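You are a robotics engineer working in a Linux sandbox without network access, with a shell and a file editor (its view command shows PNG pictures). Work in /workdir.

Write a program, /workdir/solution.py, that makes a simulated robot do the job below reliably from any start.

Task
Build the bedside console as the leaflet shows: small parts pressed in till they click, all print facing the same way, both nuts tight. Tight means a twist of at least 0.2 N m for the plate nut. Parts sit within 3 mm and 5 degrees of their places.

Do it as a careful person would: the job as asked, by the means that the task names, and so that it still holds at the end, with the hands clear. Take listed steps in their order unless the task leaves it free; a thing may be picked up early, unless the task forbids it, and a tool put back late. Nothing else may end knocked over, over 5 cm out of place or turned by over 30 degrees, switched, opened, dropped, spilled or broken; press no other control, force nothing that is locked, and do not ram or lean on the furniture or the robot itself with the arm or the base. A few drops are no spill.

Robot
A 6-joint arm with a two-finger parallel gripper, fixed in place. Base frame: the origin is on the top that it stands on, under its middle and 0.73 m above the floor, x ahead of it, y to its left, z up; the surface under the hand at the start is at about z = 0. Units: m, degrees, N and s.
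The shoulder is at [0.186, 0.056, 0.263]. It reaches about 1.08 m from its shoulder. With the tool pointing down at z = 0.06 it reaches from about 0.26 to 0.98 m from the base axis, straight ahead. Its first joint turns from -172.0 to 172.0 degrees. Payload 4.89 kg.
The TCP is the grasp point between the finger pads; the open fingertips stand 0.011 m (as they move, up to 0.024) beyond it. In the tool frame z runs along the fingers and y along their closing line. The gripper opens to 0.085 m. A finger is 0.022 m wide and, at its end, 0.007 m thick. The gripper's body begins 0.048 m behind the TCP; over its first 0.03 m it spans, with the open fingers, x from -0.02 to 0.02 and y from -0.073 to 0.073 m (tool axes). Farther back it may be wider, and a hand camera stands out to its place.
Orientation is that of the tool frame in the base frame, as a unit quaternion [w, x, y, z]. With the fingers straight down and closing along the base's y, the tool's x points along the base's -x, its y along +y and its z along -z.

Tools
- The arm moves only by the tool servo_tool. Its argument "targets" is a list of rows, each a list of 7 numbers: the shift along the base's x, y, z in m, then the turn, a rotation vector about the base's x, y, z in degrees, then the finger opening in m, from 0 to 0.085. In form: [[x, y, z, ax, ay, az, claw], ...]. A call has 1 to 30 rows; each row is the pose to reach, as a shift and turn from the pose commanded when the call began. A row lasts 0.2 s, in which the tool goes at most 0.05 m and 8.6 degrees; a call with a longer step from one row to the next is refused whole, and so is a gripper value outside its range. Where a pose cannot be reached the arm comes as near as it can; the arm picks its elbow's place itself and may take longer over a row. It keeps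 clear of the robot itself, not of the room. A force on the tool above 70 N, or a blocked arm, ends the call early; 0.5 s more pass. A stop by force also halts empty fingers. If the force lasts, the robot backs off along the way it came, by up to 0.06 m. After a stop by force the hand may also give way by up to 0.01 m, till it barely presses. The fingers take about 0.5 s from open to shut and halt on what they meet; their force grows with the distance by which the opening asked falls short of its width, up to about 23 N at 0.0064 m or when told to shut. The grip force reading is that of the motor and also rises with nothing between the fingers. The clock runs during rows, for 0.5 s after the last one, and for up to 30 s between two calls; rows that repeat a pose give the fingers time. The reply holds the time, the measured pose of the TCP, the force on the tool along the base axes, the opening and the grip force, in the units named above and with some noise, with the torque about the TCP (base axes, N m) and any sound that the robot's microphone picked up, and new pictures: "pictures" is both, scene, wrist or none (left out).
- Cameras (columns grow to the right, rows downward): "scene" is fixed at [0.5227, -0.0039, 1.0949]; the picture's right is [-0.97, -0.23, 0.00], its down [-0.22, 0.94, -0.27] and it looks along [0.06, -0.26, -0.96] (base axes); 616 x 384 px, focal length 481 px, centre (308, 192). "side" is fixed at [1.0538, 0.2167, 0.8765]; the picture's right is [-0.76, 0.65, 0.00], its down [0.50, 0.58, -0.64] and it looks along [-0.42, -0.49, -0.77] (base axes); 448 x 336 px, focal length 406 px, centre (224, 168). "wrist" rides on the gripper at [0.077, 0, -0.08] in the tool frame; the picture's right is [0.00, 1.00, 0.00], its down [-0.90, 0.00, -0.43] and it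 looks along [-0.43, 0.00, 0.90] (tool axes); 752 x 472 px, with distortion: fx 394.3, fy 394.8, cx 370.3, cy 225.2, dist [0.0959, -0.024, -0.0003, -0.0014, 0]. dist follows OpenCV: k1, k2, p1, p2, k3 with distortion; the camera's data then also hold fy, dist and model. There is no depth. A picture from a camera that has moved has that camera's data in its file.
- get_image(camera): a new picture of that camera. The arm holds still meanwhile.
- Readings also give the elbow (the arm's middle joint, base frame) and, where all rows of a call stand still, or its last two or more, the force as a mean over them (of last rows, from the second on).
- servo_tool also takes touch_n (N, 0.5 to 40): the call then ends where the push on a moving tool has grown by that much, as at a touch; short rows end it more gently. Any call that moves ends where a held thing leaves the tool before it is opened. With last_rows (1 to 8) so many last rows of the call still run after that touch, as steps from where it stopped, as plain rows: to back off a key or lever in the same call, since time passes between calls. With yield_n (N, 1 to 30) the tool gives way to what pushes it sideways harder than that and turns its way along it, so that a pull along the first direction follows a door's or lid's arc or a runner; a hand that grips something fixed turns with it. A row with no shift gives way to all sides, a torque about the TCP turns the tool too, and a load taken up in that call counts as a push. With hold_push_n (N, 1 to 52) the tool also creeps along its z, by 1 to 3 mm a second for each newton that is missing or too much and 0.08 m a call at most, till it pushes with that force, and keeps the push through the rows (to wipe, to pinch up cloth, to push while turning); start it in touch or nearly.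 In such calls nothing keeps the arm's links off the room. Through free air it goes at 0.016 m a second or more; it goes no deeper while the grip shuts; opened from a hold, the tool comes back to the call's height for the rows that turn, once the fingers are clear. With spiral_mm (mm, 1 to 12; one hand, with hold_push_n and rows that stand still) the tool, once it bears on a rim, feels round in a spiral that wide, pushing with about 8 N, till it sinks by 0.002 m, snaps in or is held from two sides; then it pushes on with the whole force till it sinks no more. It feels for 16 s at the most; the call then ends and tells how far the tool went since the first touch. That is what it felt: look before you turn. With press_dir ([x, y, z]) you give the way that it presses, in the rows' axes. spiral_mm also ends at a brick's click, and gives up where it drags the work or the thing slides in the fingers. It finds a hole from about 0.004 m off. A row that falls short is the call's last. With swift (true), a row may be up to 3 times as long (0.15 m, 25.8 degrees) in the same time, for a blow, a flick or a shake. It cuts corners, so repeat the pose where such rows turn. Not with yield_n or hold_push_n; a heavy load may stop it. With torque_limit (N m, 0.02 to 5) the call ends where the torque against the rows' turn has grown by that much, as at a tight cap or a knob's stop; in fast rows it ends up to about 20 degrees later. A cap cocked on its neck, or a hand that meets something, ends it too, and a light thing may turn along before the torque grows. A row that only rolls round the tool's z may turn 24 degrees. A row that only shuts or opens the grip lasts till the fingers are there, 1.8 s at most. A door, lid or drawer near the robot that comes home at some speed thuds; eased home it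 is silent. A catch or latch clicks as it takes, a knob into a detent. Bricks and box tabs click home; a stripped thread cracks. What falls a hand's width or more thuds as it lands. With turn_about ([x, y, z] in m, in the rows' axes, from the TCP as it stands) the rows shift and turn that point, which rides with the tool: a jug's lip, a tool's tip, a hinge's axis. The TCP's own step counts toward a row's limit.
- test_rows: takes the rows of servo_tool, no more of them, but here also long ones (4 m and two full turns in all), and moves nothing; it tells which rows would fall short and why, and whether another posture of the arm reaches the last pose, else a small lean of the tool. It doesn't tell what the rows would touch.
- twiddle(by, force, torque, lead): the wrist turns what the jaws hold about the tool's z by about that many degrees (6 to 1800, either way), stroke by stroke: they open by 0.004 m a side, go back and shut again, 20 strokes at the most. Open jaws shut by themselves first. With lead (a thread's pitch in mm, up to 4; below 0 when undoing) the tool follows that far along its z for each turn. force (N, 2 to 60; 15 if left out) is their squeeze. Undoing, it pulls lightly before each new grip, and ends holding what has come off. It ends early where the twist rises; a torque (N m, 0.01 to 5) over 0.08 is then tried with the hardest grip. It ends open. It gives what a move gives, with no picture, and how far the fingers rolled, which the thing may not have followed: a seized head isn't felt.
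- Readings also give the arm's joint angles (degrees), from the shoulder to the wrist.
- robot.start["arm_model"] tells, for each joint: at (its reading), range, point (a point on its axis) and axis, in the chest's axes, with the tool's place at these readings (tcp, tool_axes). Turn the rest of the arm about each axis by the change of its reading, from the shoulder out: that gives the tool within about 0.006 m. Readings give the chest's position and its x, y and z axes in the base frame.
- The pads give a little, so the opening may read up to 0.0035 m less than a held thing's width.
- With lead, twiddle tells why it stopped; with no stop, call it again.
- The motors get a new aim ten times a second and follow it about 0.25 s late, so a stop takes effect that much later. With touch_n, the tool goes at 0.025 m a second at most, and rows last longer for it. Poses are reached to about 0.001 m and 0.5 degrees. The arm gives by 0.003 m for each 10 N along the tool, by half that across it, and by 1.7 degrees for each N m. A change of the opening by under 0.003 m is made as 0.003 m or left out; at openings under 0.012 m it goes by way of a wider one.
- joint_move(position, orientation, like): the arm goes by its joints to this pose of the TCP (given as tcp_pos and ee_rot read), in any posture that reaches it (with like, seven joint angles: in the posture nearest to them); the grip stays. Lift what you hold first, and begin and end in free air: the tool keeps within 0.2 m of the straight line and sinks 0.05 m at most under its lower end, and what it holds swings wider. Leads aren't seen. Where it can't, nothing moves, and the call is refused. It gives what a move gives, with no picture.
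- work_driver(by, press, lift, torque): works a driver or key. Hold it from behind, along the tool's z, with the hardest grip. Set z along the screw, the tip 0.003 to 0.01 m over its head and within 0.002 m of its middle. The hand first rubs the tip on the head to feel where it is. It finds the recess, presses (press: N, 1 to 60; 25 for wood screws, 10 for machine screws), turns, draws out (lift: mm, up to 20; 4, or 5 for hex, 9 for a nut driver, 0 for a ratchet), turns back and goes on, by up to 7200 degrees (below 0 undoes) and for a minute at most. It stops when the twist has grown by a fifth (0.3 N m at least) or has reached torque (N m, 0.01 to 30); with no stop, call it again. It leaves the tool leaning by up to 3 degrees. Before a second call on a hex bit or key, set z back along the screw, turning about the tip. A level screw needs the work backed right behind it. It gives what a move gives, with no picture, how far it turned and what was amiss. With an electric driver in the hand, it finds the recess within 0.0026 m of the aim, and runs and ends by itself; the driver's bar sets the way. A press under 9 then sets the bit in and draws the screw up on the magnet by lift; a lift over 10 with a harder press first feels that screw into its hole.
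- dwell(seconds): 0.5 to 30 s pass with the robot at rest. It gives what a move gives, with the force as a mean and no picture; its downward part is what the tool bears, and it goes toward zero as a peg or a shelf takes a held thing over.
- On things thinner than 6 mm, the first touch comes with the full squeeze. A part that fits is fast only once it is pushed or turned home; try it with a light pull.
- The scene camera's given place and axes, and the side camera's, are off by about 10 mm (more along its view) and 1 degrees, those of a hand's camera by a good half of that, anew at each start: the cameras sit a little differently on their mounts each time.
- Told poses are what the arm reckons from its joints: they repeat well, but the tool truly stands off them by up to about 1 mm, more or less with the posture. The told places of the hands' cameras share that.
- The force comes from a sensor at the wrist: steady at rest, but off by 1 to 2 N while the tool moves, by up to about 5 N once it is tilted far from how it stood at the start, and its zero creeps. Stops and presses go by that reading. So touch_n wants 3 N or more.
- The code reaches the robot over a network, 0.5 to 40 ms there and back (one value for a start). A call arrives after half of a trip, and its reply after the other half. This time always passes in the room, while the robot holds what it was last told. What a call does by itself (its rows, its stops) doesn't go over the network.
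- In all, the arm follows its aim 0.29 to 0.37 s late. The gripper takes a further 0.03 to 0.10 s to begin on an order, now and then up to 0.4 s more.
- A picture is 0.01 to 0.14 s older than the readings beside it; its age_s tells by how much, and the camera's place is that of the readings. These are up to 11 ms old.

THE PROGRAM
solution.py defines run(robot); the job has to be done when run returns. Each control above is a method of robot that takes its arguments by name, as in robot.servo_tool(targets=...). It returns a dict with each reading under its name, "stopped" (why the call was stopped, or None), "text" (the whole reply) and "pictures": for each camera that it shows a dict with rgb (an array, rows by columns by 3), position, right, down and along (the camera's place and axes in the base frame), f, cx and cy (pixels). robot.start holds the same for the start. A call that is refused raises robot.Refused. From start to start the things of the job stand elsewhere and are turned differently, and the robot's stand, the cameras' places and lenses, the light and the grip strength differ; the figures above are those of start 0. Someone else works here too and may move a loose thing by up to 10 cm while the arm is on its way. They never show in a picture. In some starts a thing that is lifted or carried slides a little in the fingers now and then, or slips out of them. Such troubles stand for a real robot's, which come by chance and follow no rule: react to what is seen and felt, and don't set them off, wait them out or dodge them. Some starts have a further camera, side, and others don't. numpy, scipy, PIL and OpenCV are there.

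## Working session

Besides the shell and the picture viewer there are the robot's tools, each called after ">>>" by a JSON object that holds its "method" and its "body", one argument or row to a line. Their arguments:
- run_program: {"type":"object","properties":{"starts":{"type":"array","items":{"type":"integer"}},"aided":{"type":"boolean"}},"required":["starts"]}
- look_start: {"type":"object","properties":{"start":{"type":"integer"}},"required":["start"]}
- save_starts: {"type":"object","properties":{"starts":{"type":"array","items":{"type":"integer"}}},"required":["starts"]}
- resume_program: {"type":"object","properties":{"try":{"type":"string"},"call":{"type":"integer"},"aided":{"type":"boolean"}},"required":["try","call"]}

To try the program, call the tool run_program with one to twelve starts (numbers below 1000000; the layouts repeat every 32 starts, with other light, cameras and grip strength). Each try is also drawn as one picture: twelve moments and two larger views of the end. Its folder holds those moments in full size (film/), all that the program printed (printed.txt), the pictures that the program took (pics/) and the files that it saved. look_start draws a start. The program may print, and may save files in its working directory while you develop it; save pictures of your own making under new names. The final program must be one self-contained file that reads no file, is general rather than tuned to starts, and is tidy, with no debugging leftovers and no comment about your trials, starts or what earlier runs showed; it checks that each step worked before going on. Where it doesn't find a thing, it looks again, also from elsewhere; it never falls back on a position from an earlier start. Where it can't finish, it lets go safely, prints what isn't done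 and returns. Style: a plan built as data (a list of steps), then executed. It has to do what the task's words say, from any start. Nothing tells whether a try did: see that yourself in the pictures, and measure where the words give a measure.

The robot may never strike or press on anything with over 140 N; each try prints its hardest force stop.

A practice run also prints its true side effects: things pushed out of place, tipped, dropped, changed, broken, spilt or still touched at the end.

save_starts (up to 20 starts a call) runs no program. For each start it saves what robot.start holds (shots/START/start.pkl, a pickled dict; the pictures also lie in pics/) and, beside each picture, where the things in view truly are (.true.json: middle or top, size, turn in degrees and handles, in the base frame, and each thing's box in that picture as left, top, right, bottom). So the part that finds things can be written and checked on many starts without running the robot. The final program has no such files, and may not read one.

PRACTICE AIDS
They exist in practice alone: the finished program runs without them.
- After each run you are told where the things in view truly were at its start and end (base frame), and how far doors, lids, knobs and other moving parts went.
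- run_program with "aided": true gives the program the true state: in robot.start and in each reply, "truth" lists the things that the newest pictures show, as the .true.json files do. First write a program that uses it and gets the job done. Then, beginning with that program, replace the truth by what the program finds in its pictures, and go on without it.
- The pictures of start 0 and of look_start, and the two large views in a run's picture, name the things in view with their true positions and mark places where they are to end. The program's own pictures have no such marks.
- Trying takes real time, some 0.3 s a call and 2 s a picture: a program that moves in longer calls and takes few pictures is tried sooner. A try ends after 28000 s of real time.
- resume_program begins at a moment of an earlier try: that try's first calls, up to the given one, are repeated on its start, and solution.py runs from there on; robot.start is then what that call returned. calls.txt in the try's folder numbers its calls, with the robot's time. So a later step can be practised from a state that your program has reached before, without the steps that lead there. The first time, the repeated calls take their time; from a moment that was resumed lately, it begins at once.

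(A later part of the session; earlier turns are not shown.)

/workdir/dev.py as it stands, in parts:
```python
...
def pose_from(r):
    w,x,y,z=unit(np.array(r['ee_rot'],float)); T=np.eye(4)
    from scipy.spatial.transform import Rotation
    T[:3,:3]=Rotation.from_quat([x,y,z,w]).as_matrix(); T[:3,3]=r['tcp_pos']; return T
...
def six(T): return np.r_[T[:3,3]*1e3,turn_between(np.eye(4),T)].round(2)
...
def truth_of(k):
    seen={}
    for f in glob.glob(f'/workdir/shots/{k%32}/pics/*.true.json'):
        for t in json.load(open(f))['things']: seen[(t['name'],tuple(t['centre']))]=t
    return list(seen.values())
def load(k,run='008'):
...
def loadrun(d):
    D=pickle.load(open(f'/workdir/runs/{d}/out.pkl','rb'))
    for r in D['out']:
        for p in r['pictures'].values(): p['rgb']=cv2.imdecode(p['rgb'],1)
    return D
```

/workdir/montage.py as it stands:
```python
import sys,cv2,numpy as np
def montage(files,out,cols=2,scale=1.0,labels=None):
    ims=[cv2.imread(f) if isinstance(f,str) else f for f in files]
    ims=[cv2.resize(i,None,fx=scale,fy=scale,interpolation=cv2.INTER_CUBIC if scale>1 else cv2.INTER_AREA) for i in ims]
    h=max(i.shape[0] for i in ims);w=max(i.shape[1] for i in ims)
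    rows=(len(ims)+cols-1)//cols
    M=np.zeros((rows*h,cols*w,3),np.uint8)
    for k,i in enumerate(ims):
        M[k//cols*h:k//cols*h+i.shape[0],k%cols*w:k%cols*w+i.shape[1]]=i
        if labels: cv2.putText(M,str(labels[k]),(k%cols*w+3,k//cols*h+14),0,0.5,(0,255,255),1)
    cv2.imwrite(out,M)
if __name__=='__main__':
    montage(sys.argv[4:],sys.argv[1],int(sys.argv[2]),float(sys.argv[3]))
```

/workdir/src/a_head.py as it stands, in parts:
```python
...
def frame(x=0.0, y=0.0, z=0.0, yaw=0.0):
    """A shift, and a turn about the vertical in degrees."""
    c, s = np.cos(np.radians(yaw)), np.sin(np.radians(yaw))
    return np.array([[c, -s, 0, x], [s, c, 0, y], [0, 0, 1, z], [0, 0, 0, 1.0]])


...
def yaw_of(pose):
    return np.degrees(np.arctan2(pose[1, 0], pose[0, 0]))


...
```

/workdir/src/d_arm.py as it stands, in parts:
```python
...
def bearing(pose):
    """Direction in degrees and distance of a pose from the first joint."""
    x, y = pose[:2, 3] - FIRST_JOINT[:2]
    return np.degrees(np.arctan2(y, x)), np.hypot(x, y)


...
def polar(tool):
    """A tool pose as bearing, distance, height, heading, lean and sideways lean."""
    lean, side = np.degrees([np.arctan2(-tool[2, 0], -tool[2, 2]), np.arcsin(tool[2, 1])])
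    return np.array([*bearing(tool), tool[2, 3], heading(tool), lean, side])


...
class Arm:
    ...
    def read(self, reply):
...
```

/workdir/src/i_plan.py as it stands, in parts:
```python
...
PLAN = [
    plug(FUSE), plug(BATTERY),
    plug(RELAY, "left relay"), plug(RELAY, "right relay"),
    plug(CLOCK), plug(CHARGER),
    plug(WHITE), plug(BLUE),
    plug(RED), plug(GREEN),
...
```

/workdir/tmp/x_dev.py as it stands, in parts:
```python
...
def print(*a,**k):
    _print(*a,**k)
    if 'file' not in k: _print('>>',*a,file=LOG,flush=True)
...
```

```bash
cd /workdir && cat src/f_bench.py src/h_mount.py src/i_plan.py
```

```text
# ---------------------------------------------------------------- knowing the bench

WORK_AREA = (0.56, 0.42)    # half sizes of the area round the chassis where the kit lies
BEYOND = [box(540, 1500, -600, 200, 0, 70), box(540, 1500, 200, 600, 0, 280),
          box(-1500, -540, -600, 600, 0, 200)]


@dataclass(eq=False)
class Part:
    kind: Kind
    pose: np.ndarray = None     # None while it is not known where the part is
    last_seen: np.ndarray = None
    mounted: bool = False

    def lose(self, near):
        self.last_seen, self.pose, self.mounted = near, None, False


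class Bench:
    """What is known of the chassis, the leaflet and the parts, and how to look at them."""

    def __init__(self, arm, kinds):
        self.arm, self.parts = arm, [Part(kind) for kind in kinds]
        self.mount, self.white = np.eye(4), None
        self.chassis = self.leaflet = None
        self.console_lost = False

    def tall_things(self):
        """The stand, the leaflet and the wall behind it; till the leaflet is found, any place
        where it may be."""
        if self.chassis is None:
            return STAND_BOXES + [box(-2000, 2000, -2000, 2000, 0, 200)]
        foot, half = (self.chassis @ frame(y=0.2), 330) if self.leaflet is None else (self.leaflet, 214)
        return (STAND_BOXES + placed(foot @ LEAFLET_SLOPE, [box(-half, half, 0, 305, -90, 1)])
                + placed(foot, [box(-half, half, 80, 210, 0, 150), box(-2000, 2000, 205, 400, 0, 1500)]))

    def low_things(self, without=None):
        boxes = placed(self.chassis, CHASSIS_BOXES)
        for part in self.parts:
            if part.pose is not None and part is not without:
                boxes += placed(part.pose, part.kind.boxes)
        return boxes

    def cover(self, without=None):
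        return self.tall_things() + self.low_things(without)

    def obstacles(self, without=None):
        if self.chassis is None:
            return self.tall_things()
        return self.tall_things() + placed(self.chassis, BEYOND) + self.low_things(without)

    def travel(self, goal, load=None, held=None, speed=1.0, beyond=()):
        """Goes to a pose if there is a free way and the poses beyond it can be reached too."""
        balls = hand_balls(round(self.arm.width, 3))
        way = route(self.arm.aim, goal, balls if load is None else np.vstack([balls, load]),
                    self.obstacles(held), speed)
        if way is None or not self.arm.can_reach(way + list(beyond)):
            return False
        self.arm.follow(way)
        return True

    def shot(self):
        return Shot(self.arm.picture(), self.mount, self.arm.pose, self.arm.width)

    def look_at(self, point, height, turn=0.0, lean=0.0):
        """A shot of a point from this height, the camera facing `turn` off the way outward from
        the arm's base as nearly as there is room for; None if there is none."""
        outward = bearing(frame(*point))[0] - 12
        obstacles, cover = self.obstacles(), self.tall_things()
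        options = itertools.product((0, 25, -25, 50, -50, 90, -90, 130, -130, 165, -165),
                                    (0, 12, -12, 24, 36, 48), (1.0, 1.3))
        for aside, tip, farther in sorted(options, key=lambda o: abs(o[0]) / 4 + abs(o[1]) + 60 * o[2]):
            tool = tool_pose(point, outward + turn + aside, lean + tip) @ frame(z=-height * farther)
            eye = apply(tool, [0.077, 0, -0.08])
            if (room_for(tool, hand_balls(0.085), obstacles) > 0.025
                    and (self.chassis is None or not hidden(np.array([point]), eye, cover)[0])
                    and self.travel(tool)):
                return self.shot()
        return None

    def looks_at(self, point, height, turns, lean=0.0):
        return [shot for shot in (self.look_at(point, height, turn, lean) for turn in turns) if shot]

    def find_chassis(self):
        """Finds the chassis in the fixed cameras' pictures, or else with the hand camera."""
        def anywhere(shot):
            return spot_chassis(shot, frame(0.45), 0.65, range(0, 360, 5), 0.005)

        def from_the_hand():
            for direction, radius in itertools.product((0, -35, 35, -70, 70), (0.55, 0.8)):
                self.chassis = None
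                shot = self.look_at(from_polar(direction, radius, 0, 0, 0)[:3, 3], 0.36)
                if shot:
                    yield anywhere(shot)

        fixed = [anywhere(Shot(picture)) for name, picture in self.arm.robot.start["pictures"].items()
                 if name != "wrist"]
        for likeness, guess in itertools.chain(sorted(fixed, key=lambda s: -s[0]), from_the_hand()):
            if likeness > 0.5:
                self.chassis = guess
                shot = self.look_at(guess[:3, 3], 0.3)
                if shot:
                    likeness, self.chassis = spot_chassis(shot, guess, 0.12, range(-40, 41, 2), 0.003)
                    if likeness > 0.55:
                        return shot
        raise Trouble("the chassis was not found")

    def calibrate(self):
        """Finds the chassis and measures it and the camera's mount; gives the shots taken."""
        views = ((0, 0.17, -110, 0), (-0.05, 0.13, 0, 0), (0.05, 0.13, 80, 0), (0, 0.17, 160, 0),
                 (0, 0.2, 20, 25))
        for aside in (0, 30, -30):
            shots = [self.find_chassis()]
            for x, height, turn, lean in views:
                shots += self.looks_at(apply(self.chassis, [x, 0, 0]), height, [turn + aside], lean)
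            rough = [spot_chassis(shot, self.chassis, 0.04, range(-4, 5, 2), 0.002)[1] for shot in shots]
            chassis, mount, quality = calibrate(shots, rough)
            if quality > 0.6 and len(shots) > 3:
                self.chassis, self.mount = chassis, mount
                for shot in shots:
                    shot.remount(mount)
                return shots
        raise Trouble("the chassis could not be measured")

    def fitted(self):
        """The kinds of the mounted parts, and their seats."""
        return [(part.kind, inverse(self.chassis) @ part.pose) for part in self.parts if part.mounted]

    def fit_console(self, guess, shots, others):
        """Fits the chassis together with all that is mounted on it."""
        edges, own = [CHASSIS_EDGES], CHASSIS_BOXES[:1] + SOCKET_WALLS
        for kind, seat in self.fitted():
            edges, own = edges + [edges_at(seat, kind.edges[::2])], own + placed(seat, kind.boxes)
        return fit(np.vstack(edges), guess, shots, own, self.tall_things() + others, IN_PLANE)

    def move_console(self, chassis, least):
        """Takes a new pose for the console if it has shifted by more than a least amount."""
        ends = [[-STUD_X * MM, 0, 0], [STUD_X * MM, 0, 0]]
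        if np.linalg.norm(apply(chassis, ends) - apply(self.chassis, ends), axis=1).mean() > least:
            for part in self.parts:
                if part.mounted:
                    part.pose = chassis @ inverse(self.chassis) @ part.pose
            self.chassis = chassis

    def track_console(self, others):
        """Looks whether the console is still about where it was, and follows a small shift."""
        chassis, quality, count = self.fit_console(self.chassis, [self.shot()], others)
        if count > 100 and quality > 0.5:
            self.move_console(chassis, 3 * MM)
        self.console_lost = count > 45 and quality < 0.42

    def find_console(self):
        """Measures the console again, in case it has been shifted."""
        for turns in ((0, 90), (-90, 170)):
            shots = self.looks_at(self.chassis[:3, 3], 0.26, turns)
            guesses = [spot_chassis(shot, self.chassis, 0.13, range(-44, 45, 2), 0.003, self.fitted())[1]
                       for shot in shots]
            if shots:
                fits = [self.fit_console(guess, shots, []) for guess in [self.chassis] + guesses]
                chassis, quality, _ = max(fits, key=lambda result: result[1])
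                if quality > 0.5:
                    self.move_console(chassis, 1.5 * MM)
                    self.console_lost = False
                    return
        raise Trouble("the console was not found again")

    def cover_area(self, shots, views):
        """Adds shots till every spot of the work area that can be seen is in so many of them."""
        x, y = np.mgrid[-0.48:0.49:0.06, -0.33:0.34:0.06]
        spots = apply(self.chassis, np.c_[x.ravel(), y.ravel(), np.full(x.size, 0.02)])
        cover = self.tall_things()
        spots = spots[[clearance(np.array([[*spot, 0.005], [*(spot + 0.06 * UP), 0]]), cover) > 0
                       for spot in spots]]

        def shown(shot):
            return shot.sees(spots, cover) & (np.linalg.norm(spots - shot.eye, axis=1) < 0.5)

        lacking = views - sum(shown(shot).astype(int) for shot in shots) + np.zeros(len(spots))
        apart = np.linalg.norm(spots[:, None] - spots[None], axis=2)
        while (lacking > 0).any():
            gain = (apart < 0.16) @ (lacking > 0) - 12 * np.linalg.norm(spots - self.arm.pose[:3, 3], axis=1)
            target = np.where(lacking > 0, gain, -np.inf).argmax()
            shot = self.look_at(spots[target], 0.25, 35 * (len(shots) % 3 - 1))
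            if shot:
                shots.append(shot)
                lacking -= shown(shot) & (apart[target] > 0.01)
            lacking[target] -= 1 if shot else views

    def lost(self):
        return [part for part in self.parts if part.pose is None]

    def standing(self, kinds, shots, middle, half):
        """The sightings of parts that stand upright on a free place of the table."""
        return sightings(kinds, shots, middle, half, self.white, self.tall_things(),
                         self.low_things() + placed(self.chassis, BEYOND))

    def identify(self, shots):
        """Gives places to the lost parts that the shots show, to the plainest ones first."""
        for large, least in ((True, 0.6), (False, 0.66), (False, 0.55)):
            kinds = dict.fromkeys(part.kind for part in self.lost() if part.kind.large == large)
            for found in self.standing(kinds, shots, self.chassis, np.add(WORK_AREA, 0.15 * large)):
                wanting = [part for part in self.lost() if part.kind is found.kind]
                if wanting and found.merit > least and not overlaps(found.kind, found.pose, self.low_things()):
                    wanting[0].pose = found.pose

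    def survey(self, shots):
        """Seeks the lost parts all over the work area."""
        for views in (2, 4):
            self.cover_area(shots, views)
            if self.white is None:
                self.white = np.median([np.median(shot.rgb[shot.free > 0], axis=0) for shot in shots], axis=0)
            if self.leaflet is None:
                likeness, foot = spot_leaflet(shots, self.chassis)
                self.leaflet = foot if likeness > 0.55 else None
            self.identify(shots)
            if not self.lost():
                return

    def seek(self, part, near, turns):
        """Looks for a lost part round a pose, however it lies, and then at the likeliest spot
        from close by; tells whether it is there."""
        kind, middle = part.kind, frame(*near[:2, 3], self.chassis[2, 3])
        shots = self.looks_at(middle[:3, 3], 0.3 if kind.large else 0.2, turns)
        cover, ground = self.cover(), Ground(middle, self.low_things())

        def likeliest(guesses, views):
            found = [examine(kind, guess, views, self.white, cover, FREE) for guess in guesses]
            return max((sighting for sighting in found if ground.bears(kind, sighting.pose)),
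                       key=lambda sighting: sighting.weight, default=Sighting(kind, near))

        if not shots:
            return False
        upright = [found.pose for found in self.standing([kind], shots, middle, (0.18, 0.18))[:4]]
        best = likeliest(upright + list(likely_poses(kind, near, 0.045, shots, self.white, ground)), shots)
        if best.merit > 0.35 and not kind.large:
            shots = self.looks_at(apply(best.pose, kind.centre), 0.08, np.add(turns, 20), 12) or shots
            best = likeliest([best.pose, *likely_poses(kind, best.pose, 0.01, shots, self.white, ground)], shots)
        if best.merit > 0.45:
            part.pose = levelled(kind, best.pose, ground.table)
        return part.pose is not None

    def search(self):
        """Seeks each lost part round the place where it last was, then everywhere on the table
        in case it stands upright, and then in a wider round."""
        self.arm.set_fingers(0.085)
        if self.console_lost:
            self.find_console()
        for part in self.lost():
            for turns in ((0, 90, -90), (160, 45, -45)):
                if part.last_seen is None or self.seek(part, part.last_seen, turns):
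                    break
        if self.lost():
            self.survey([])
        for part in self.lost():
            for radius, direction in itertools.product((0.1, 0.2), range(0, 360, 60)):
                shift = apply(frame(yaw=direction + 300 * radius), [radius, 0, 0])
                if part.last_seen is None or self.seek(part, frame(*shift) @ part.last_seen, (0, 80, -80)):
                    break

    def review(self, target):
        """Measures a part from where the hand is, and checks its loose neighbours; those that
        are not there any more count as lost."""
        shots, kind, pose = [self.shot()], target.kind, target.pose
        for part in self.parts:
            if part.pose is None or part.mounted or part is target or distance(part.pose, pose) > 0.15:
                continue
            cover = self.cover(part)
            if (shots[0].sees(apply(part.pose, top_points(part.kind)), cover).all()
                    and examine(part.kind, part.pose, shots, self.white, cover).merit < 0.25):
                part.lose(part.pose)
        guesses = [pose] + [frame(*apply(frame(yaw=yaw_of(pose) + turn), [step * MM, 0, 0])) @ pose
                            for turn in (0, 90, 180, 270) for step in (4, 8)]
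        if kind.label and tilt_of(pose) < 3:
            guesses.append(pose @ frame(yaw=180))
        found = max((examine(kind, guess, shots, self.white, self.cover(target)) for guess in guesses),
                    key=lambda sighting: sighting.merit)
        if not kind.symmetry and tilt_of(pose) < 3:
            found.pose[:3, :3] = pose[:3, :3]
        target.pose = found.pose
        if found.merit < 0.4:
            target.lose(pose)

    def lies_at(self, part, goal):
        """Looks whether a part lies at a pose."""
        self.arm.set_fingers(0.085)
        shots = self.looks_at(goal[:3, 3], 0.17 if part.kind.large else 0.1, (0, 90), 20)
        found = examine(part.kind, goal, shots, self.white, self.cover(part), FREE)
        points = part.kind.hull if part.kind.large else part.kind.centre
        return found.merit > 0.4 and np.abs(apply(found.pose, points) - apply(goal, points)).max() < 3 * MM


# ---------------------------------------------------------------- mounting

PITCH = 1.25 * MM       # of the studs' thread
STROKE = 300            # degrees that the wrist turns a nut in one go
NUT_GRIP = 9.4 * MM     # fingertips over the plate: above the switches, below the nut's dome
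TIGHT, SAFELY_TIGHT = 0.22, 0.3     # N m


class Fitter(Hand):
    """Mounts the held part; a final pose is given in the chassis's axes."""

    def misfit(self, text):
        """A trouble after which the console has to be measured again."""
        self.bench.console_lost = True
        return Trouble(text)

    def height_over(self, goal):
        return self.held_pose()[2, 3] - goal[2, 3]

    def line_up(self, final, height):
        """Carries the held part over its seat, unless it is fast there already; gives its final
        pose in the room."""
        goal = self.bench.chassis @ final
        if self.is_fast():
            if not alike(self.held.kind, raised(goal, self.height_over(goal)), self.held_pose()):
                raise self.misfit("it is stuck")
            return goal
        self.carry(raised(goal, height))
        self.bench.track_console(placed(self.held_pose(), self.held.kind.boxes))
        if self.bench.console_lost:
            raise Trouble("the console is not where it was")
        goal = self.bench.chassis @ final
        self.arm.settle(raised(goal, height) @ self.grip.pose)
        return goal

    def sink(self, goal, height, force):
        """Lowers the held part to a height over its final pose, or till it touches."""
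        if self.height_over(goal) > height:
            self.feel(raised(goal, height) @ self.grip.pose, force)

    def leave_mounted(self, goal, look):
        """Lets go of the held part on its seat, and looks how it lies if that is asked for."""
        part = self.held
        self.release(goal)
        if look and not self.bench.lies_at(part, goal):
            part.lose(goal)
            raise self.misfit("it does not lie on its seat")
        part.mounted = True

    def press_in(self, final):
        """Presses the held part home till it clicks."""
        goal = self.line_up(final, 0.03)
        self.sink(goal, 0.01, 4)
        for force in (28, 36):
            self.arm.push(force, spiral_mm=3)
            if self.is_empty():
                raise Trouble("it slipped out of the fingers")
            if "snap" in self.arm.sounds:
                return self.leave_mounted(goal, look=False)
        if not self.is_fast():
            raise self.misfit("it did not click")
        return self.leave_mounted(goal, look=True)

    def lay_on(self, final):
        """Lowers the held part over what stands on the chassis."""
        goal = self.line_up(final, (STUD_TOP + 12) * MM - final[2, 3])
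        self.sink(goal, -0.004, 5)
        if self.height_over(goal) > 1.2 * MM:
            self.arm.push(8, spiral_mm=2)
        self.leave_mounted(goal, look=True)

    def roll(self, goal, degrees, pace, **options):
        """Goes to a pose close by while the tool rolls by so much about its own axis."""
        start, unrolled = self.arm.aim, goal @ frame(yaw=-degrees)
        shares = np.linspace(0, 1, int(abs(degrees) / pace) + 3)[1:]
        return self.arm.send([between(start, unrolled, share) @ frame(yaw=share * degrees)
                              for share in shares], **options)

    def wrist(self):
        return self.arm.reply["joint angles"][-1]

    def wind_back(self, goal, height, back):
        """Turns the wrist back by so many degrees, with the TCP at a height over a stud."""
        arm = self.arm
        start = tool_pose((*goal[:2, 3], height), heading(arm.pose))
        if distance(arm.aim, start) > 4 * MM:
            arm.go(start, 0.01)
        start = start @ frame(yaw=-back)
        stopped = self.roll(start, -back, 22)
        if stopped:
            raise Trouble(stopped)
        arm.settle(start, 0.6 * MM, 3)

    def turn_nut(self, descent=0.0):
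        """Turns the held nut through the rest of a stroke; tells whether it has come to bear."""
        stroke = STROKE / 2 - self.wrist()
        return self.roll(self.arm.aim @ frame(z=descent, yaw=stroke), stroke, 11, torque_limit=0.08)

    def start_thread(self, goal):
        """Sets the held nut on its stud and gives it the first stroke."""
        self.wind_back(goal, self.arm.aim[2, 3], self.wrist() + STROKE / 2)
        self.sink(goal @ frame(yaw=yaw_of(self.held_pose()) - yaw_of(goal)), 0.011, 4)
        self.arm.push(8, spiral_mm=3)
        self.turn_nut(PITCH * STROKE / 360)
        if self.is_empty():
            raise Trouble("it slipped out of the fingers")

    def feel_plate(self, goal):
        """Touches the plate with the open fingers, between a nut's neighbours; gives its height."""
        arm = self.arm
        arm.set_fingers(self.grip.width + 0.009)
        back = (yaw_of(self.bench.chassis) + 95 - heading(arm.pose)) % 180
        self.wind_back(goal, goal[2, 3] + 0.013 + finger_length(arm.width),
                       back if self.wrist() - back > -160 else back - 180)
        touched = arm.feel(raised(arm.aim, -0.018), 3)
        level = arm.pose[2, 3] - finger_length(arm.width)
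        if not touched or abs(level - goal[2, 3]) > 4 * MM:
            raise self.misfit("the plate was not felt beside it")
        return level

    def grip_again(self, goal, level):
        """Takes a new grip on a nut for a whole stroke; gives the torque reading at no load."""
        arm = self.arm
        if not arm.opening:
            arm.set_fingers(self.grip.width + 0.009)
        self.wind_back(goal, level + NUT_GRIP + finger_length(self.grip.width), self.wrist() + STROKE / 2)
        zero = arm.torque[2]
        arm.set_fingers(0)
        if abs(arm.width - self.grip.width) > 0.003:
            self.let_go()
            raise self.misfit("it is not on its stud")
        return zero

    def tighten(self, zero):
        """Turns a seated nut on in small steps; gives the most torque that it has taken."""
        most = 0.0
        for _ in range(15):
            self.roll(self.arm.aim @ frame(yaw=6), 6, 7)
            torque = self.arm.torque[2] - zero
            most = max(most, torque)
            if most > SAFELY_TIGHT or (most > TIGHT and torque < most - 0.02):
                break
        return most

    def screw_on(self, final):
        """Sets the held nut on its stud, runs it down and tightens it."""
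        goal = self.line_up(final, 0.028)
        if self.height_over(goal) > 0.02:
            self.start_thread(goal)
        level, bears = self.feel_plate(goal), False
        for _ in range(13):
            zero = self.grip_again(goal, level)
            if bears and self.tighten(zero) > TIGHT:
                return self.leave_mounted(goal, look=True)
            bears = self.turn_nut()
        raise self.misfit("it does not get tight")

    def carry_out(self, step, part):
        """Mounts a part, starting over whenever something goes wrong."""
        troubled = False
        for _ in range(12):
            try:
                if troubled:
                    self.recover()
                troubled = False
                if self.bench.lost() or self.bench.console_lost:
                    self.bench.search()
                if part.pose is None:
                    raise Trouble("it was not found")
                final = self.take(part, self.bench.chassis @ step.seat)
                if final is not None:
                    return step.action(self, inverse(self.bench.chassis) @ final)
            except Trouble as trouble:
                print(f"{part.kind.name}: {trouble}")
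                troubled = True
        raise Failure(f"the {part.kind.name} could not be mounted")


# ---------------------------------------------------------------- the plan

@dataclass
class Step:
    action: callable
    kind: Kind
    x: float        # the seat on the chassis, in mm
    y: float
    z: float

    @property
    def seat(self):
        return frame(self.x * MM, self.y * MM, self.z * MM)


def plug(kind, socket=None):
    return Step(Fitter.press_in, kind, *SOCKETS[socket or kind.name][:2], DECK)


PLAN = [
    plug(FUSE), plug(BATTERY),
    plug(RELAY, "left relay"), plug(RELAY, "right relay"),
    plug(CLOCK), plug(CHARGER),
    plug(WHITE), plug(BLUE),
    plug(RED), plug(GREEN),
    plug(DIMMER),
    Step(Fitter.lay_on, SURROUND, 0, 0, DECK),
    Step(Fitter.lay_on, PLATE, 0, 0, 42),
    Step(Fitter.press_in, CAP, *SOCKETS["dimmer module"][:2], 51),
    Step(Fitter.screw_on, NUT, -STUD_X, 0, 45),
    Step(Fitter.screw_on, NUT, STUD_X, 0, 45),
]


def run(robot):
    arm = Arm(robot)
    bench = Bench(arm, [step.kind for step in PLAN])
    fitter = Fitter(arm, bench)
    try:
        bench.survey(bench.calibrate())
        for step, part in zip(PLAN, bench.parts):
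            fitter.carry_out(step, part)
    except (Failure, robot.Refused) as failure:
        print(f"Stopped: {failure}")
    for _ in range(3):
        with contextlib.suppress(Trouble):
            fitter.recover()
            fitter.withdraw()
            break
    missing = [part.kind.name for part in bench.parts if not part.mounted]
    print("Not done: " + ", ".join(missing) if missing else "The console is built.")
```

```bash
cd /workdir && cat tmp/x_dev.py mkres.py tmp/brief.py tmp/t26.py tmp/t27.py; cat tmp/x_e.py; ls runs
```

```text
import pickle, time, base64, traceback
OUT=[]; CHECK={}
SKIP=('chest','elbow','joint','truth','tcp_pos','ee_rot','torque','contact_force','grasp_force','clock','grip_width','mean force')
def six(T): return np.r_[T[:3,3]*1e3,turn_between(np.eye(4),T)].round(1).tolist()
LOG=open('log.txt','w')
def log(*a): print(*a,file=LOG,flush=True)
_print=print
def print(*a,**k):
    _print(*a,**k)
    if 'file' not in k: _print('>>',*a,file=LOG,flush=True)
class Spy:
    def __init__(s,robot,n=0): s.r=robot; s.start=robot.start; s.Refused=robot.Refused; s.n=n; s.truth=robot.start.get('truth',[]); s.tag=''; s.hook=None
    def __getattr__(s,name):
        def call(**kw):
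            if s.hook: kw=s.hook(name,kw) or kw
            r=getattr(s.r,name)(**kw); s.n+=1
            extra=' | '.join(l for l in r['text'].split('\n') if not l.startswith(SKIP))
            opts={k:v for k,v in kw.items() if k not in('targets','pictures')}
            if name=='test_rows':
                if r.get('would fall short'): log('   #%d short:'%s.n,r['would fall short'][:110])
            elif extra or (opts and 'touch_n' not in opts): log('   #%d'%s.n,list(opts.values()),'t',r.get('clock'),'z',r.get('tcp_pos',[0]*3)[2],'F',r.get('contact_force'),'Tz',r['torque'][2],'w',r.get('grip_width'),extra.replace('the commanded pose','c.p.').replace('the tool went since the first touch','went').replace('; c.p. is now the measured one','').replace("; c.p. now lies on the row's line, as far along as the tool got",'').replace('the force on the tool changed by as much as was asked','touch').replace('it sank and bears again, or is held from two sides','sank')[:200])
            if r.get('pictures'):
                s.truth=r.get('truth',[]); q=dict(r); q['n']=s.n; q['tag']=s.tag
                q['pictures']={k:dict(p,rgb=cv2.imencode('.png',np.asarray(p['rgb'],np.uint8))[1]) for k,p in r['pictures'].items()}; OUT.append(q)
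            return r
        return call
def true_off(spy,name,height,sym,pose):
    T=[t for t in spy.truth if t['name']==name]
    if not T or pose is None: return None
    c=apply(pose,[0,0,height*MM/2]); t=min(T,key=lambda t:np.linalg.norm(c-t['centre'])); sy=sym or 1
    return ((c-t['centre'])*1e3).round(1).tolist(),round(float((yaw_of(pose)-t['yaw']+sy/2)%sy-sy/2),1),'tilt',round(float(tilt_of(pose))),t.get('tilt')
def off_of(spy,kind,pose): return true_off(spy,kind.name,kind.size[2],kind.symmetry,pose)
def state(bench): return dict(chassis=bench.chassis,mount=bench.mount,leaflet=bench.leaflet,white=bench.white,parts=[(p.kind.name,None if p.pose is None else p.pose.copy(),p.mounted,p.last_seen) for p in bench.parts])
def checkpoint(spy,bench): CHECK[spy.n]=state(bench)
def restore(bench,S):
    bench.chassis,bench.mount,bench.leaflet,bench.white=S['chassis'],S['mount'],S['leaflet'],S['white']
    for p,(_,pose,m,*rest) in zip(bench.parts,S['parts']): p.pose,p.mounted,p.last_seen=pose,m,(rest or [None])[0]
def save(bench,name='out.pkl'):
    pickle.dump(dict(out=OUT,check=CHECK,**state(bench)),open(name,'wb'))
def wrap_method(obj,name,before=None,after=None):
    f=getattr(obj,name)
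    def g(*a,**k):
        if before: before(*a,**k)
        r=f(*a,**k)
        if after: after(r,*a,**k)
        return r
    setattr(obj,name,g)
def instrument(robot):
    spy=Spy(robot,RESUME[0] if RESUME else 0); arm=Arm(spy); bench=Bench(arm,[s.kind for s in PLAN]); w=Fitter(arm,bench)
    global examine
    ex=examine; last=[]
    def examine(*a,**k): r=ex(*a,**k); last.append(r); return r
    def tag(t): spy.tag=t
    def pre_review(p): last.clear(); tag(p.kind.name+' look')
    wrap_method(bench,'review',pre_review,lambda r,p:(log('  review #%d'%spy.n,round(float(max(s.merit for s in last if s.kind is p.kind)),2),[(s.kind.name[:7],round(float(s.merit),2)) for s in last if s.kind is not p.kind],off_of(spy,p.kind,p.pose)),tag('')))
    def pre_seek(p,near,turns): last.clear(); tag(p.kind.name+' seek%d'%spy.n); SEEKS[spy.tag]=(near,state(bench))
    wrap_method(bench,'seek',pre_seek,lambda r,p,near,turns:(log('  seek #%d'%spy.n,p.kind.name,r,[(round(float(s.merit),2),round(s.weight),round(tilt_of(s.pose))) for s in sorted(last[-13:],key=lambda s:-s.weight)[:3]],off_of(spy,p.kind,p.pose if r else near),'at',r and six(inverse(bench.chassis)@p.pose)[:3]),tag('')))
    wrap_method(bench,'search',lambda:(checkpoint(spy,bench),log('  search #%d'%spy.n,[p.kind.name for p in bench.lost()])))
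    wrap_method(bench,'track_console',lambda *a:tag('track'),lambda *a:tag(''))
    wrap_method(bench,'fit_console',None,lambda r,*a:log('  console',round(float(r[1]),2),r[2],np.round(six(inverse(bench.chassis)@r[0]),1)[[0,1,5]]))
    wrap_method(w,'grasp',None,lambda r,p,g,o:log('  grasp #%d'%spy.n,r,'slant',round(g.slant(p.pose)),'w',g.width,arm.width,'grip N',arm.reply['grasp_force']))
    wrap_method(w,'move_aside',None,lambda r,*a:log('  moved aside',r)); wrap_method(w,'slide',None,lambda r,*a:log('  slid',r))
    wrap_method(w,'sink',None,lambda r,goal,*a:log('  sunk to',round((w.held_pose()[2,3]-goal[2,3])*1e3,1)))
    wrap_method(w,'feel_plate',None,lambda r,goal:log('  level',round((r-goal[2,3])*1e3,1))); wrap_method(w,'tighten',None,lambda r,z:log('  tightened',round(r,2)))
    wrap_method(w,'is_fast',None,lambda r:r and log('  is fast'))
    wrap_method(bench,'lies_at',None,lambda r,p,goal:log('  lies',r,round(float(last[-1].merit),2),six(inverse(goal)@last[-1].pose),off_of(spy,p.kind,goal)))
    wrap_method(w,'release',lambda pose,*a:pose is not None and log('  release',np.round(six(inverse(pose)@w.held_pose()),1)[:3],'Tz',arm.torque[2]))
    def post(r,step,part):
        if 0: s=last[-1]; log('  laid',round(float(s.merit),2),six(inverse(part.pose)@s.pose),off_of(spy,part.kind,part.pose))
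    wrap_method(w,'carry_out',lambda step,part:(checkpoint(spy,bench),log('==',part.kind.name,spy.n,arm.reply['clock'])),post)
    return spy,arm,bench,w
SEEKS={}; CHECK['seeks']=SEEKS
def run(robot):
    spy,arm,bench,w=instrument(robot); t=time.time()
    try:
        if RESUME: restore(bench,RESUME[1])
        else:
            bench.survey(bench.calibrate()); log('explored',arm.reply['clock'],len(OUT),'lost',[p.kind.name for p in bench.lost()])
        if 'setup' in globals(): setup(spy,arm,bench,w)
        for step,part in zip(PLAN,bench.parts):
            if not part.mounted: w.carry_out(step,part)
        print('DONE')
    except Exception:
        print(traceback.format_exc()[-300:])
    finally:
        save(bench); print('calls',spy.n,arm.reply['clock'],round(time.time()-t))
"""mkres.py RUN CALL -> tmp/x_state.py ; no args: fresh start"""
import sys,pickle,base64
if len(sys.argv)<3: open('/workdir/tmp/x_state.py','w').write('RESUME=None\n'); sys.exit()
D=pickle.load(open(f'/workdir/runs/{sys.argv[1]}/out.pkl','rb')); n=int(sys.argv[2])
S=D.get('check',{}).get(n) or {k:D[k] for k in ('chassis','mount','leaflet','white','parts')}
print('checkpoint' if n in D.get('check',{}) else 'final state', [k for k in D.get('check',{}) if k!='seeks'])
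open('/workdir/tmp/x_state.py','w').write('RESUME=(%d,pickle.loads(base64.b64decode(%r)))\n'%(n,base64.b64encode(pickle.dumps(S))))
import sys,re,glob
for d in sys.argv[1:]:
  for f in sorted(glob.glob(f'/workdir/runs/{d}*/log.txt')):
    print('\n---',f.split('/')[-2],end=' ')
    for l in open(f):
        l=l.rstrip().replace('; the commanded pose is now the measured one','')
        if l.startswith('  review'):
            m=float(l.split()[2]); nb=[float(x) for x in re.findall(r"', (0\.\d+)\)",l)]
            if m<0.58 or (nb and min(nb)<0.35): print(' rev',l[9:80],end='')
        elif l.startswith('=='): print(' /'+l[3:8]+l.split()[-2],end='')
        elif l.startswith('  grasp'):
            if l.split()[4]!='0': print(' g'+l.split()[4],end='')
        elif l.startswith('  console'):
            q,c=l.split()[1:3]
            if float(q)<0.55 and int(c)>10: print(' con',q,c,end='')
        elif 'snap' in l or l.startswith(('  release','  sunk','  search','  moved aside True')) or l.endswith('touch') or '[0.08]' in l or 'short:' in l or '[8, 3]' in l or '[8, 2]' in l or (l.startswith('   #') and 'left the tool' in l): pass
        elif l.startswith('  lies True'): print(' L'+l.split()[2],end='')
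        elif l.startswith('  level'): print(' lv'+l.split()[1],end='')
        elif l.startswith('  tightened'): print(' T'+l.split()[1],end='')
        elif l.startswith('>>'): print('\n    '+l[:110],end='')
        else: print(' |',l.strip()[:150],end='')
print()
exec(open('/workdir/dev.py').read())
# offline planner check over layouts
import os
CH=pickle.load(open('tmp/chposes.pkl','rb'))
class FakeArm:
    width=0.085
    def can_reach(s,p): return True
class Sim(Fitter):
    def grasp(s,part,grip,opening):
        tool=part.pose@grip.pose; start=raised(s.bench.chassis,0.15)@pitched(180); start=tool_pose(start[:3,3],bearing(start)[0])
        if route(start,tool@frame(z=-0.08),hand_balls(0.05),s.bench.obstacles()) is None: s.note.append('noway'); return False
        s.held,s.grip=part,grip; s.note.append('%s%d/%d%s'%(part.kind.name[-3:],grip.slant(part.pose)+.5,(opening-grip.width)*1e3+.5,'K' if grip.askew else '')); return True
    def set_down(s,pose,c=0): s.held.pose=pose; s.note.append('aside')
    def lower_and_leave(s,e): s.note.append("slid%d"%(distance(e,s.held.pose)*1e3)); s.held.pose=e
for k in map(int,sys.argv[1:]) if len(sys.argv)>1 else range(32):
    t0=time.time(); arm=FakeArm(); b=Bench(arm,[s.kind for s in PLAN]); w=Sim(arm,b); x,y,a=CH[k]; b.chassis=frame(x,y,0,np.degrees(a)); T=truth_of(k)
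    L=[t for t in T if t['name']=='leaflet']; b.leaflet=frame(*L[0]['centre'][:2],0,yaw_of(b.chassis))@frame(y=-0.066) if L else b.chassis@frame(y=0.232)
    def follow(poses): w.slidto=poses[-1]@inverse(w.grip.pose)
    arm.follow=follow; out=[]
    for p in b.parts:
        c=[t for t in T if t['name']==p.kind.name]
        if c: p.pose=frame(*c[0]['centre'][:2],0,c[0]['yaw']); T.remove(c[0])
        else: out.append('UNSEEN '+p.kind.name)
    for s,p in zip(PLAN,b.parts):
        w.note=[]; t1=time.time()
        if p.pose is not None:
            at=p.pose
            try:
                for _ in range(5):
                    f=w.take(p,b.chassis@s.seat)
                    if f is not None: break
            except Trouble as e: w.note.append('FAIL %s r%.2f'%(np.round(six(inverse(b.chassis)@at)[:2]),bearing(at)[1]))
            if not(len(w.note)==1 and w.note[0].endswith('0/16')) or time.time()-t1>6: out.append(','.join(w.note[:-1] if w.note[-1].endswith('0/16') else w.note).replace(',aside','').replace('noway,','n')+(' %.0fs'%(time.time()-t1) if time.time()-t1>4 else ''))
        p.pose,p.mounted=b.chassis@s.seat,True
    print(k,'%.0fs'%(time.time()-t0),'; '.join(out),flush=True)
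src=open('/workdir/tmp/t26.py').read().split('for k in map')[0]; exec(src)
def setup(k,name):
    arm=FakeArm(); b=Bench(arm,[s.kind for s in PLAN]); w=Sim(arm,b); x,y,a=CH[k]; b.chassis=frame(x,y,0,np.degrees(a)); T=truth_of(k); w.note=[]
    L=[t for t in T if t['name']=='leaflet']; b.leaflet=frame(*L[0]['centre'][:2],0,yaw_of(b.chassis))@frame(y=-0.066) if L else b.chassis@frame(y=0.232)
    for p in b.parts:
        c=[t for t in T if t['name']==p.kind.name]; p.pose=frame(*c[0]['centre'][:2],0,c[0]['yaw']); T.remove(c[0])
    for s,p in zip(PLAN,b.parts):
        if p.kind.name==name: return b,w,p,b.chassis@s.seat
        p.pose,p.mounted=b.chassis@s.seat,True
if __name__=='__main__':
  for k,name in ((16,'fuse'),(19,'block battery'),(21,'block battery')):
    b,w,p,seat=setup(k,name); print(k,name,'leaflet',six(inverse(b.chassis)@b.leaflet)[:2],'bearing',np.round(bearing(p.pose),2),'yaw',round(yaw_of(p.pose)),'robot at',six(inverse(b.chassis))[:2])
    for g in body_grips(p.kind,p.pose):
        tool=p.pose@g.pose
        if posture(tool):
            ob=b.obstacles(p); hb=hand_balls(round(g.width+0.01,3)); A=posture(tool)[2]; H=np.c_[apply(tool,hb[:,:3]),hb[:,3]]
            print('  slant',round(g.slant(p.pose)),'cost',g.cost,'room %.1f'%(w.room_at(p,p.pose,g,0.01)*1e3),'hand-table %.1f'%((H[:,2]-H[:,3]).min()*1e3),'hand-ob %.1f'%(clearance(H,ob)*1e3),'arm-ob %.1f'%(clearance(A,ob)*1e3))
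def setup(spy,arm,bench,w):
    part=bench.parts[14]; w.held=part; w.grip=Grip(straight_grips(NUT)[0].pose,0.0267); arm.opening=0
    w.screw_on(PLAN[14].seat)
002_start1
004_start0
005_start0
006_start0
007_start0
008_start0
008_start11
008_start15
008_start2
008_start6
008_start8
009_start0
010_start0
011_start1
011_start3
011_start4
012_start1
013_start1
014_start1
015_start1
016_start1
017_start1
018_start1
019_start6
020_start11
020_start15
020_start18
020_start6
021_start18
022_start18
023_start18
024_start16
024_start19
024_start21
024_start26
024_start30
024_start31
```

```bash
cd /workdir && cat dev.py; grep -v '^  console' runs/024_start21/log.txt | cut -c1-220 | sed -n 1,60p; cat runs/024_start21/printed.txt | tail -30
```

```text
import sys; sys.path.insert(0,"/workdir")
import glob,pickle,json,time
for f in sorted(glob.glob('/workdir/src/[a-y]_*.py')): exec(compile(open(f).read(),f,'exec'))
from montage import montage
np.set_printoptions(suppress=True,linewidth=170,precision=3)
def gam(i): return (255*(i[:,:,::-1]/255.)**0.6).astype(np.uint8)
def pose_from(r):
    w,x,y,z=unit(np.array(r['ee_rot'],float)); T=np.eye(4)
    from scipy.spatial.transform import Rotation
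    T[:3,:3]=Rotation.from_quat([x,y,z,w]).as_matrix(); T[:3,3]=r['tcp_pos']; return T
def mkshot(r,mount=np.eye(4)): return Shot(r['pictures']['wrist'],mount,pose_from(r),r['grip_width'])
def six(T): return np.r_[T[:3,3]*1e3,turn_between(np.eye(4),T)].round(2)
def overlay(shot,edges,pose,own=(),others=(),scale=3,half=80,reach=2):
    tc=inverse(shot.pose)@pose; m=shot.match(edges,tc,reach,list(own)+placed(inverse(pose),others))
    c=shot.project(apply(pose,edges[:,:3].mean(0))).astype(int); rgb=gam(shot.rgb); rgb[shot.free==0,0]//=2
    im=cv2.copyMakeBorder(rgb,half,half,half,half,0); c=np.clip(c,0,[751,471]); im=cv2.resize(im[c[1]:c[1]+2*half,c[0]:c[0]+2*half],None,fx=scale,fy=scale,interpolation=cv2.INTER_CUBIC)
    for u,d,s in zip(shot.pixels(apply(tc,m.points)),m.misses(tc),m.strength):
        cv2.circle(im,tuple(np.round((u-c+half+0.5)*scale-0.5).astype(int).tolist()),1,(0,255,0) if abs(d)<0.7 and s>0.4 else (0,0,255),-1)
    return im
KINDS={k.name:k for k in (FUSE,BATTERY,RELAY,CLOCK,CHARGER,DIMMER,WHITE,BLUE,RED,GREEN,CAP,NUT,SURROUND,PLATE)}
def truth_of(k):
    seen={}
    for f in glob.glob(f'/workdir/shots/{k%32}/pics/*.true.json'):
        for t in json.load(open(f))['things']: seen[(t['name'],tuple(t['centre']))]=t
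    return list(seen.values())
def load(k,run='008'):
    import os
    ch,o=pickle.load(open(f'/workdir/runs/{run}_start{k}/out.pkl','rb')); f=f'/workdir/tmp/cal_{run}_{k}.pkl'
    if not os.path.exists(f):
        shots=[mkshot(r) for r in o[:6]]
        sg=[spot_chassis(s,ch,0.04,range(-4,5,2),0.002) for s in shots]
        c,m,sup=calibrate(shots,[p for _,p in sg]); print(k,np.round([s for s,_ in sg],2),six(c)[:3],round(yaw_of(c),2),six(m),round(sup,2)); pickle.dump((c,m),open(f,'wb'))
    c,m=pickle.load(open(f,'rb'))
    return c,m,[mkshot(r,m) for r in o]
def loadrun(d):
    D=pickle.load(open(f'/workdir/runs/{d}/out.pkl','rb'))
    for r in D['out']:
        for p in r['pictures'].values(): p['rgb']=cv2.imdecode(p['rgb'],1)
    return D
   #34 short: row 3, 4, 5, 6, 7, 8 (row 3: the arm would meet the robot's body; short by 0.003 m and 3.0 degrees; no clear p
   #35 short: row 4, 5, 6, 7, 8, 9, 10, 11, 12 (row 4: the arm would meet the robot's body; short by 0.007 m and 9.0 degrees
explored 102.3 26 lost []
== fuse 81 102.3
  review #85 0.58 [('blue sw', 0.68)] ([0.1, 0.7, -0.2], 0.0, 'tilt', 0, 0)
  grasp #89 True slant 24 w 0.009000000000000001 0.0088 grip N 25.9
   #91 [] t 145.1 z 0.0857 F [-1.0, 0.4, 0.0] Tz -0.05 w 0.0 stopped in row 4: the held thing left the tool
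>> fuse: stopped in row 4: the held thing left the tool; the commanded pose is now the measured one
  search #94 ['fuse']
  seek #113 fuse True [(0.55, 21, 1), (0.54, 21, 1), (0.44, 14, 89)] ([0.2, 0.6, -0.2], 0.8, 'tilt', 0, 0) at [-393.5, -0.9, 0.0]
  grasp #113 False slant 24 w 0.009000000000000001 0.0852 grip N 0.0
  review #117 0.55 [('blue sw', 0.71)] ([0.5, 0.4, -0.2], -0.1, 'tilt', 0, 0)
  grasp #120 True slant 24 w 0.009000000000000001 0.0088 grip N 26.0
   #123 [4] t 191.5 z 0.0297 F [-1.2, 1.0, 1.3] Tz -0.06 w 0.0088 stopped in row 7: touch
  release [-0.8  0.3  0.3] Tz -0.06
  moved aside True
  review #130 0.56 [('white s', 0.62)] ([0.0, 0.7, -0.2], -3.3, 'tilt', 0, 0)
  grasp #135 True slant 0 w 0.009000000000000001 0.0092 grip N 25.6
  sunk to 10.3
   #140 [28, 3] t 220.3 z 0.0509 F [-0.1, 1.3, 2.0] Tz 0.01 w 0.0088 went: [-0.0007, -0.0007, -0.0063] | heard: snap | stopped in row 1: sank
  release [0.3 1.2 0.1] Tz 0.01
== block battery 143 224.5
  review #148 0.7 [] ([-0.7, 1.2, 0.3], -0.0, 'tilt', 0, 0)
>> block battery: the fingers did not close on it as they should
  search #157 ['block battery']
  seek #158 block battery False [] ([-0.7, 1.2, 0.3], -0.0, 'tilt', 0, 0) at False
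  seek #158 block battery False [] ([-0.7, 1.2, 0.3], -0.0, 'tilt', 0, 0) at False
   #193 short: row 7, 8, 9 (row 7: the arm would meet the robot's body; short by 0.012 m and 8.0 degrees; no clear posture re
  review #242 0.69 [] ([-0.7, 1.6, 0.3], 0.3, 'tilt', 0, 0)
>> block battery: the fingers did not close on it as they should
  search #248 ['block battery']
  seek #249 block battery False [] ([-0.7, 1.6, 0.3], 0.3, 'tilt', 0, 0) at False
  seek #249 block battery False [] ([-0.7, 1.6, 0.3], 0.3, 'tilt', 0, 0) at False
  moved aside False
>> block battery: no grip reaches it
  search #336 ['block battery']
  seek #355 block battery True [(0.8, 61, 0), (0.8, 61, 0), (0.8, 61, 0)] ([0.0, 1.2, 0.3], -0.1, 'tilt', 0, 0) at [-397.1, 216.5, 0.0]
  moved aside False
>> block battery: no grip reaches it
  search #357 ['block battery']
  seek #376 block battery True [(0.8, 61, 0), (0.79, 60, 0), (0.71, 50, 180)] ([-0.1, 1.4, 0.3], -0.1, 'tilt', 0, 0) at [-396.9, 216.3, 0.0]
  moved aside False
>> block battery: no grip reaches it
  search #378 ['block battery']
  seek #397 block battery True [(0.8, 61, 0), (0.79, 59, 0), (0.7, 50, 180)] ([-0.1, 1.3, 0.3], -0.1, 'tilt', 0, 0) at [-396.9, 216.4, 0.0]
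  moved aside False
>> block battery: no grip reaches it
  search #399 ['block battery']
  seek #418 block battery True [(0.8, 61, 0), (0.8, 61, 0), (0.71, 51, 180)] ([0.1, 1.4, 0.3], 0.0, 'tilt', 0, 0) at [-397.1, 216.3, 0.0]
  moved aside False
>> block battery: no grip reaches it
  search #420 ['block battery']
  seek #439 block battery True [(0.81, 62, 0), (0.81, 62, 0), (0.72, 52, 180)] ([0.4, 1.2, 0.3], -0.0, 'tilt', 0, 0) at [-397.4, 216.5, 0.0]
  moved aside False
>> block battery: no grip reaches it
  search #441 ['block battery']
  seek #460 block battery True [(0.8, 61, 0), (0.8, 61, 0), (0.7, 50, 180)] ([0.3, 1.3, 0.3], -0.1, 'tilt', 0, 0) at [-397.3, 216.4, 0.0]
  moved aside False
>> block battery: no grip reaches it
  search #462 ['block battery']
fuse: stopped in row 4: the held thing left the tool; the commanded pose is now the measured one
block battery: the fingers did not close on it as they should
block battery: the fingers did not close on it as they should
block battery: no grip reaches it
block battery: no grip reaches it
block battery: no grip reaches it
block battery: no grip reaches it
block battery: no grip reaches it
block battery: no grip reaches it
block battery: no grip reaches it
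block battery: no grip reaches it
block battery: no grip reaches it
block battery: no grip reaches it
nted: w.carry_out(step,part)
                         ~~~~~~~~~~~^^^^^^^^^^^
  File "solution.py", line 2082, in g
    r=f(*a,**k)
  File "solution.py", line 1983, in carry_out
    raise Failure(f"the {part.kind.name} could not be mounted")
<run_path>.Failure: the block battery could not be mounted

calls 523 709.2 763
```

```bash
cd /workdir && python3 - <<'E'
exec(open('/workdir/dev.py').read())
CH=pickle.load(open('tmp/chposes.pkl','rb'))
rows=[]
for k in range(32):
    T=truth_of(k); x,y,a=CH[k]
    r=[(bearing(frame(*t['centre'][:2]))[1],t['name']) for t in T if t['name'] in [s.kind.name for s in PLAN]]
    r.sort()
    print(k,'chassis r %.2f b %.0f yaw %.0f'%(bearing(frame(x,y))[1],bearing(frame(x,y))[0],np.degrees(a)),'near',['%s %.2f'%(n[:6],d) for d,n in r[:2]],'far',['%s %.2f'%(n[:6],d) for d,n in r[-2:]])
E
```

```text
0 chassis r 0.61 b -32 yaw 180 near ['plate  0.24', 'dimmer 0.34'] far ['teak s 0.89', 'block  1.01']
1 chassis r 0.63 b -30 yaw 180 near ['plate  0.31', 'dimmer 0.38'] far ['block  0.98', 'fuse 1.00']
2 chassis r 0.59 b -25 yaw 180 near ['plate  0.22', 'dimmer 0.29'] far ['chargi 0.90', 'block  0.94']
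3 chassis r 0.62 b -33 yaw 180 near ['face p 0.37', 'dimmer 0.42'] far ['teak s 0.90', 'blue s 1.04']
4 chassis r 0.62 b -33 yaw 180 near ['plate  0.33', 'red sw 0.41'] far ['teak s 0.90', 'fuse 0.96']
5 chassis r 0.60 b -21 yaw 180 near ['plate  0.31', 'face p 0.32'] far ['fuse 0.84', 'block  0.92']
6 chassis r 0.47 b -35 yaw 180 near ['face p 0.26', 'dimmer 0.32'] far ['green  0.80', 'block  0.85']
7 chassis r 0.58 b -30 yaw 180 near ['plate  0.34', 'face p 0.36'] far ['teak s 0.82', 'block  0.93']
8 chassis r 0.39 b 4 yaw 315 near ['fuse 0.17', 'dimmer 0.28'] far ['plate  0.77', 'relay 0.78']
9 chassis r 0.54 b -25 yaw 180 near ['white  0.28', 'face p 0.29'] far ['fuse 0.89', 'block  0.99']
10 chassis r 0.64 b -34 yaw 180 near ['plate  0.34', 'face p 0.37'] far ['fuse 0.99', 'block  1.04']
11 chassis r 0.71 b -26 yaw 180 near ['plate  0.40', 'plate  0.50'] far ['fuse 0.95', 'teak s 0.98']
12 chassis r 0.55 b -39 yaw 180 near ['dimmer 0.31', 'face p 0.34'] far ['teak s 0.78', 'blue s 0.85']
13 chassis r 0.61 b -27 yaw 180 near ['green  0.31', 'plate  0.34'] far ['teak s 0.91', 'block  0.99']
14 chassis r 0.61 b -34 yaw 180 near ['plate  0.34', 'dimmer 0.43'] far ['teak s 0.87', 'blue s 0.99']
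15 chassis r 0.46 b 22 yaw 225 near ['dimmer 0.20', 'face p 0.23'] far ['block  0.87', 'fuse 0.88']
16 chassis r 0.63 b -24 yaw 180 near ['plate  0.34', 'green  0.36'] far ['fuse 1.02', 'blue s 1.05']
17 chassis r 0.64 b -31 yaw 180 near ['plate  0.33', 'face p 0.42'] far ['fuse 0.95', 'block  1.03']
18 chassis r 0.53 b -36 yaw 180 near ['plate  0.27', 'face p 0.39'] far ['clock  0.86', 'teak s 1.03']
19 chassis r 0.56 b -23 yaw 180 near ['plate  0.28', 'face p 0.34'] far ['fuse 0.84', 'block  1.04']
20 chassis r 0.68 b -25 yaw 180 near ['plate  0.34', 'plate  0.36'] far ['block  0.98', 'fuse 1.02']
21 chassis r 0.64 b -31 yaw 180 near ['plate  0.43', 'face p 0.43'] far ['blue s 1.00', 'block  1.05']
22 chassis r 0.55 b -28 yaw 180 near ['face p 0.34', 'relay 0.36'] far ['block  0.82', 'blue s 0.90']
23 chassis r 0.62 b -32 yaw 180 near ['plate  0.27', 'plate  0.38'] far ['teak s 0.90', 'fuse 1.01']
24 chassis r 0.55 b 11 yaw 225 near ['plate  0.28', 'dimmer 0.32'] far ['white  0.91', 'block  0.94']
25 chassis r 0.55 b -26 yaw 180 near ['face p 0.27', 'dimmer 0.36'] far ['teak s 0.77', 'block  0.81']
26 chassis r 0.44 b 21 yaw 225 near ['face p 0.23', 'dimmer 0.26'] far ['block  0.80', 'teak s 0.81']
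27 chassis r 0.48 b 20 yaw 225 near ['face p 0.31', 'plate  0.34'] far ['block  0.87', 'fuse 0.89']
28 chassis r 0.55 b -26 yaw 180 near ['plate  0.25', 'plate  0.30'] far ['block  0.89', 'fuse 0.93']
29 chassis r 0.58 b -33 yaw 180 near ['dimmer 0.26', 'plate  0.28'] far ['blue s 0.98', 'fuse 1.00']
30 chassis r 0.60 b -23 yaw 180 near ['plate  0.36', 'face p 0.36'] far ['block  0.99', 'fuse 1.04']
31 chassis r 0.51 b -35 yaw 180 near ['face p 0.25', 'dimmer 0.34'] far ['teak s 0.77', 'fuse 0.87']
```

```bash
cd /workdir && sed -n '146,158p;240,249p' runs/024_start21/calls.txt | cut -c1-260; python3 - <<'E'
exec(open('/workdir/dev.py').read())
for run,n in (('024_start21',143),('024_start19',116)):
    D=loadrun(run); S=D['check'][n]
    print(run,[k for k in D['check'] if k!='seeks'])
    for name,pose,m,ls in S['parts']:
        if name=='block battery':
            P=pose if pose is not None else ls
            print(six(P),bearing(P),yaw_of(P))
    for r in D['out']:
        if r['tag']=='block battery look':
            t=[t for t in r['truth'] if t['name']=='block battery']
            print(r['n'],np.round(polar(pose_from(r)),3),t and (t[0]['centre'],t[0]['yaw'],t[0].get('tilt')), r['joint angles'])
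E
```

```text
146 232.8 s servo_tool
147 234.9 s servo_tool
148 235.8 s servo_tool
149 237.6 s servo_tool
150 238.6 s servo_tool
151 241.1 s servo_tool
152 242.1 s servo_tool
153 243.2 s servo_tool
154 244.6 s servo_tool
155 246.3 s servo_tool
156 248.0 s servo_tool
157 249.0 s servo_tool
158 250.1 s servo_tool
240 349.6 s servo_tool
241 351.6 s servo_tool
242 352.4 s servo_tool
243 354.2 s servo_tool
244 356.7 s servo_tool
245 357.9 s servo_tool
246 359.2 s servo_tool
247 360.8 s servo_tool
248 361.9 s servo_tool
249 362.9 s servo_tool
024_start21 [81, 94, 143, 157, 248, 336, 357, 378, 399, 420, 441, 462, 483, 504]
[ 961.24 -535.73    0.3     0.      0.     10.65] (np.float64(-30.728772227419437), np.float64(1.0484454783943138)) 10.65464022301383
148 [-31.633   0.982   0.102 162.795 -36.13   -0.291] ([0.961, -0.537, 0.009], 10.0, 0) [-43.2, 69.3, 0.0, 46.4, 148.9, 74.9, 158.6]
242 [-28.617   0.983   0.082 128.545 -47.79    0.014] ([0.973, -0.534, 0.009], 24.0, 0) [-33.1, 74.1, 0.0, 48.0, 168.4, 103.5, -167.5]
024_start19 [82, 103, 116, 138, 159, 180, 201, 222, 243, 264, 285, 306, 327]
[ 950.9  -424.19   69.02   -0.2    -0.18   44.34] (np.float64(-25.461049970373224), np.float64(0.9867325665443072)) 44.344503108174415
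107 [-23.355   0.983   0.095 138.821 -36.14    0.119] ([1.01, -0.434, 0.009], 49.0, 0) [-29.5, 71.2, 0.0, 44.1, 150.8, 96.9, -170.6]
```

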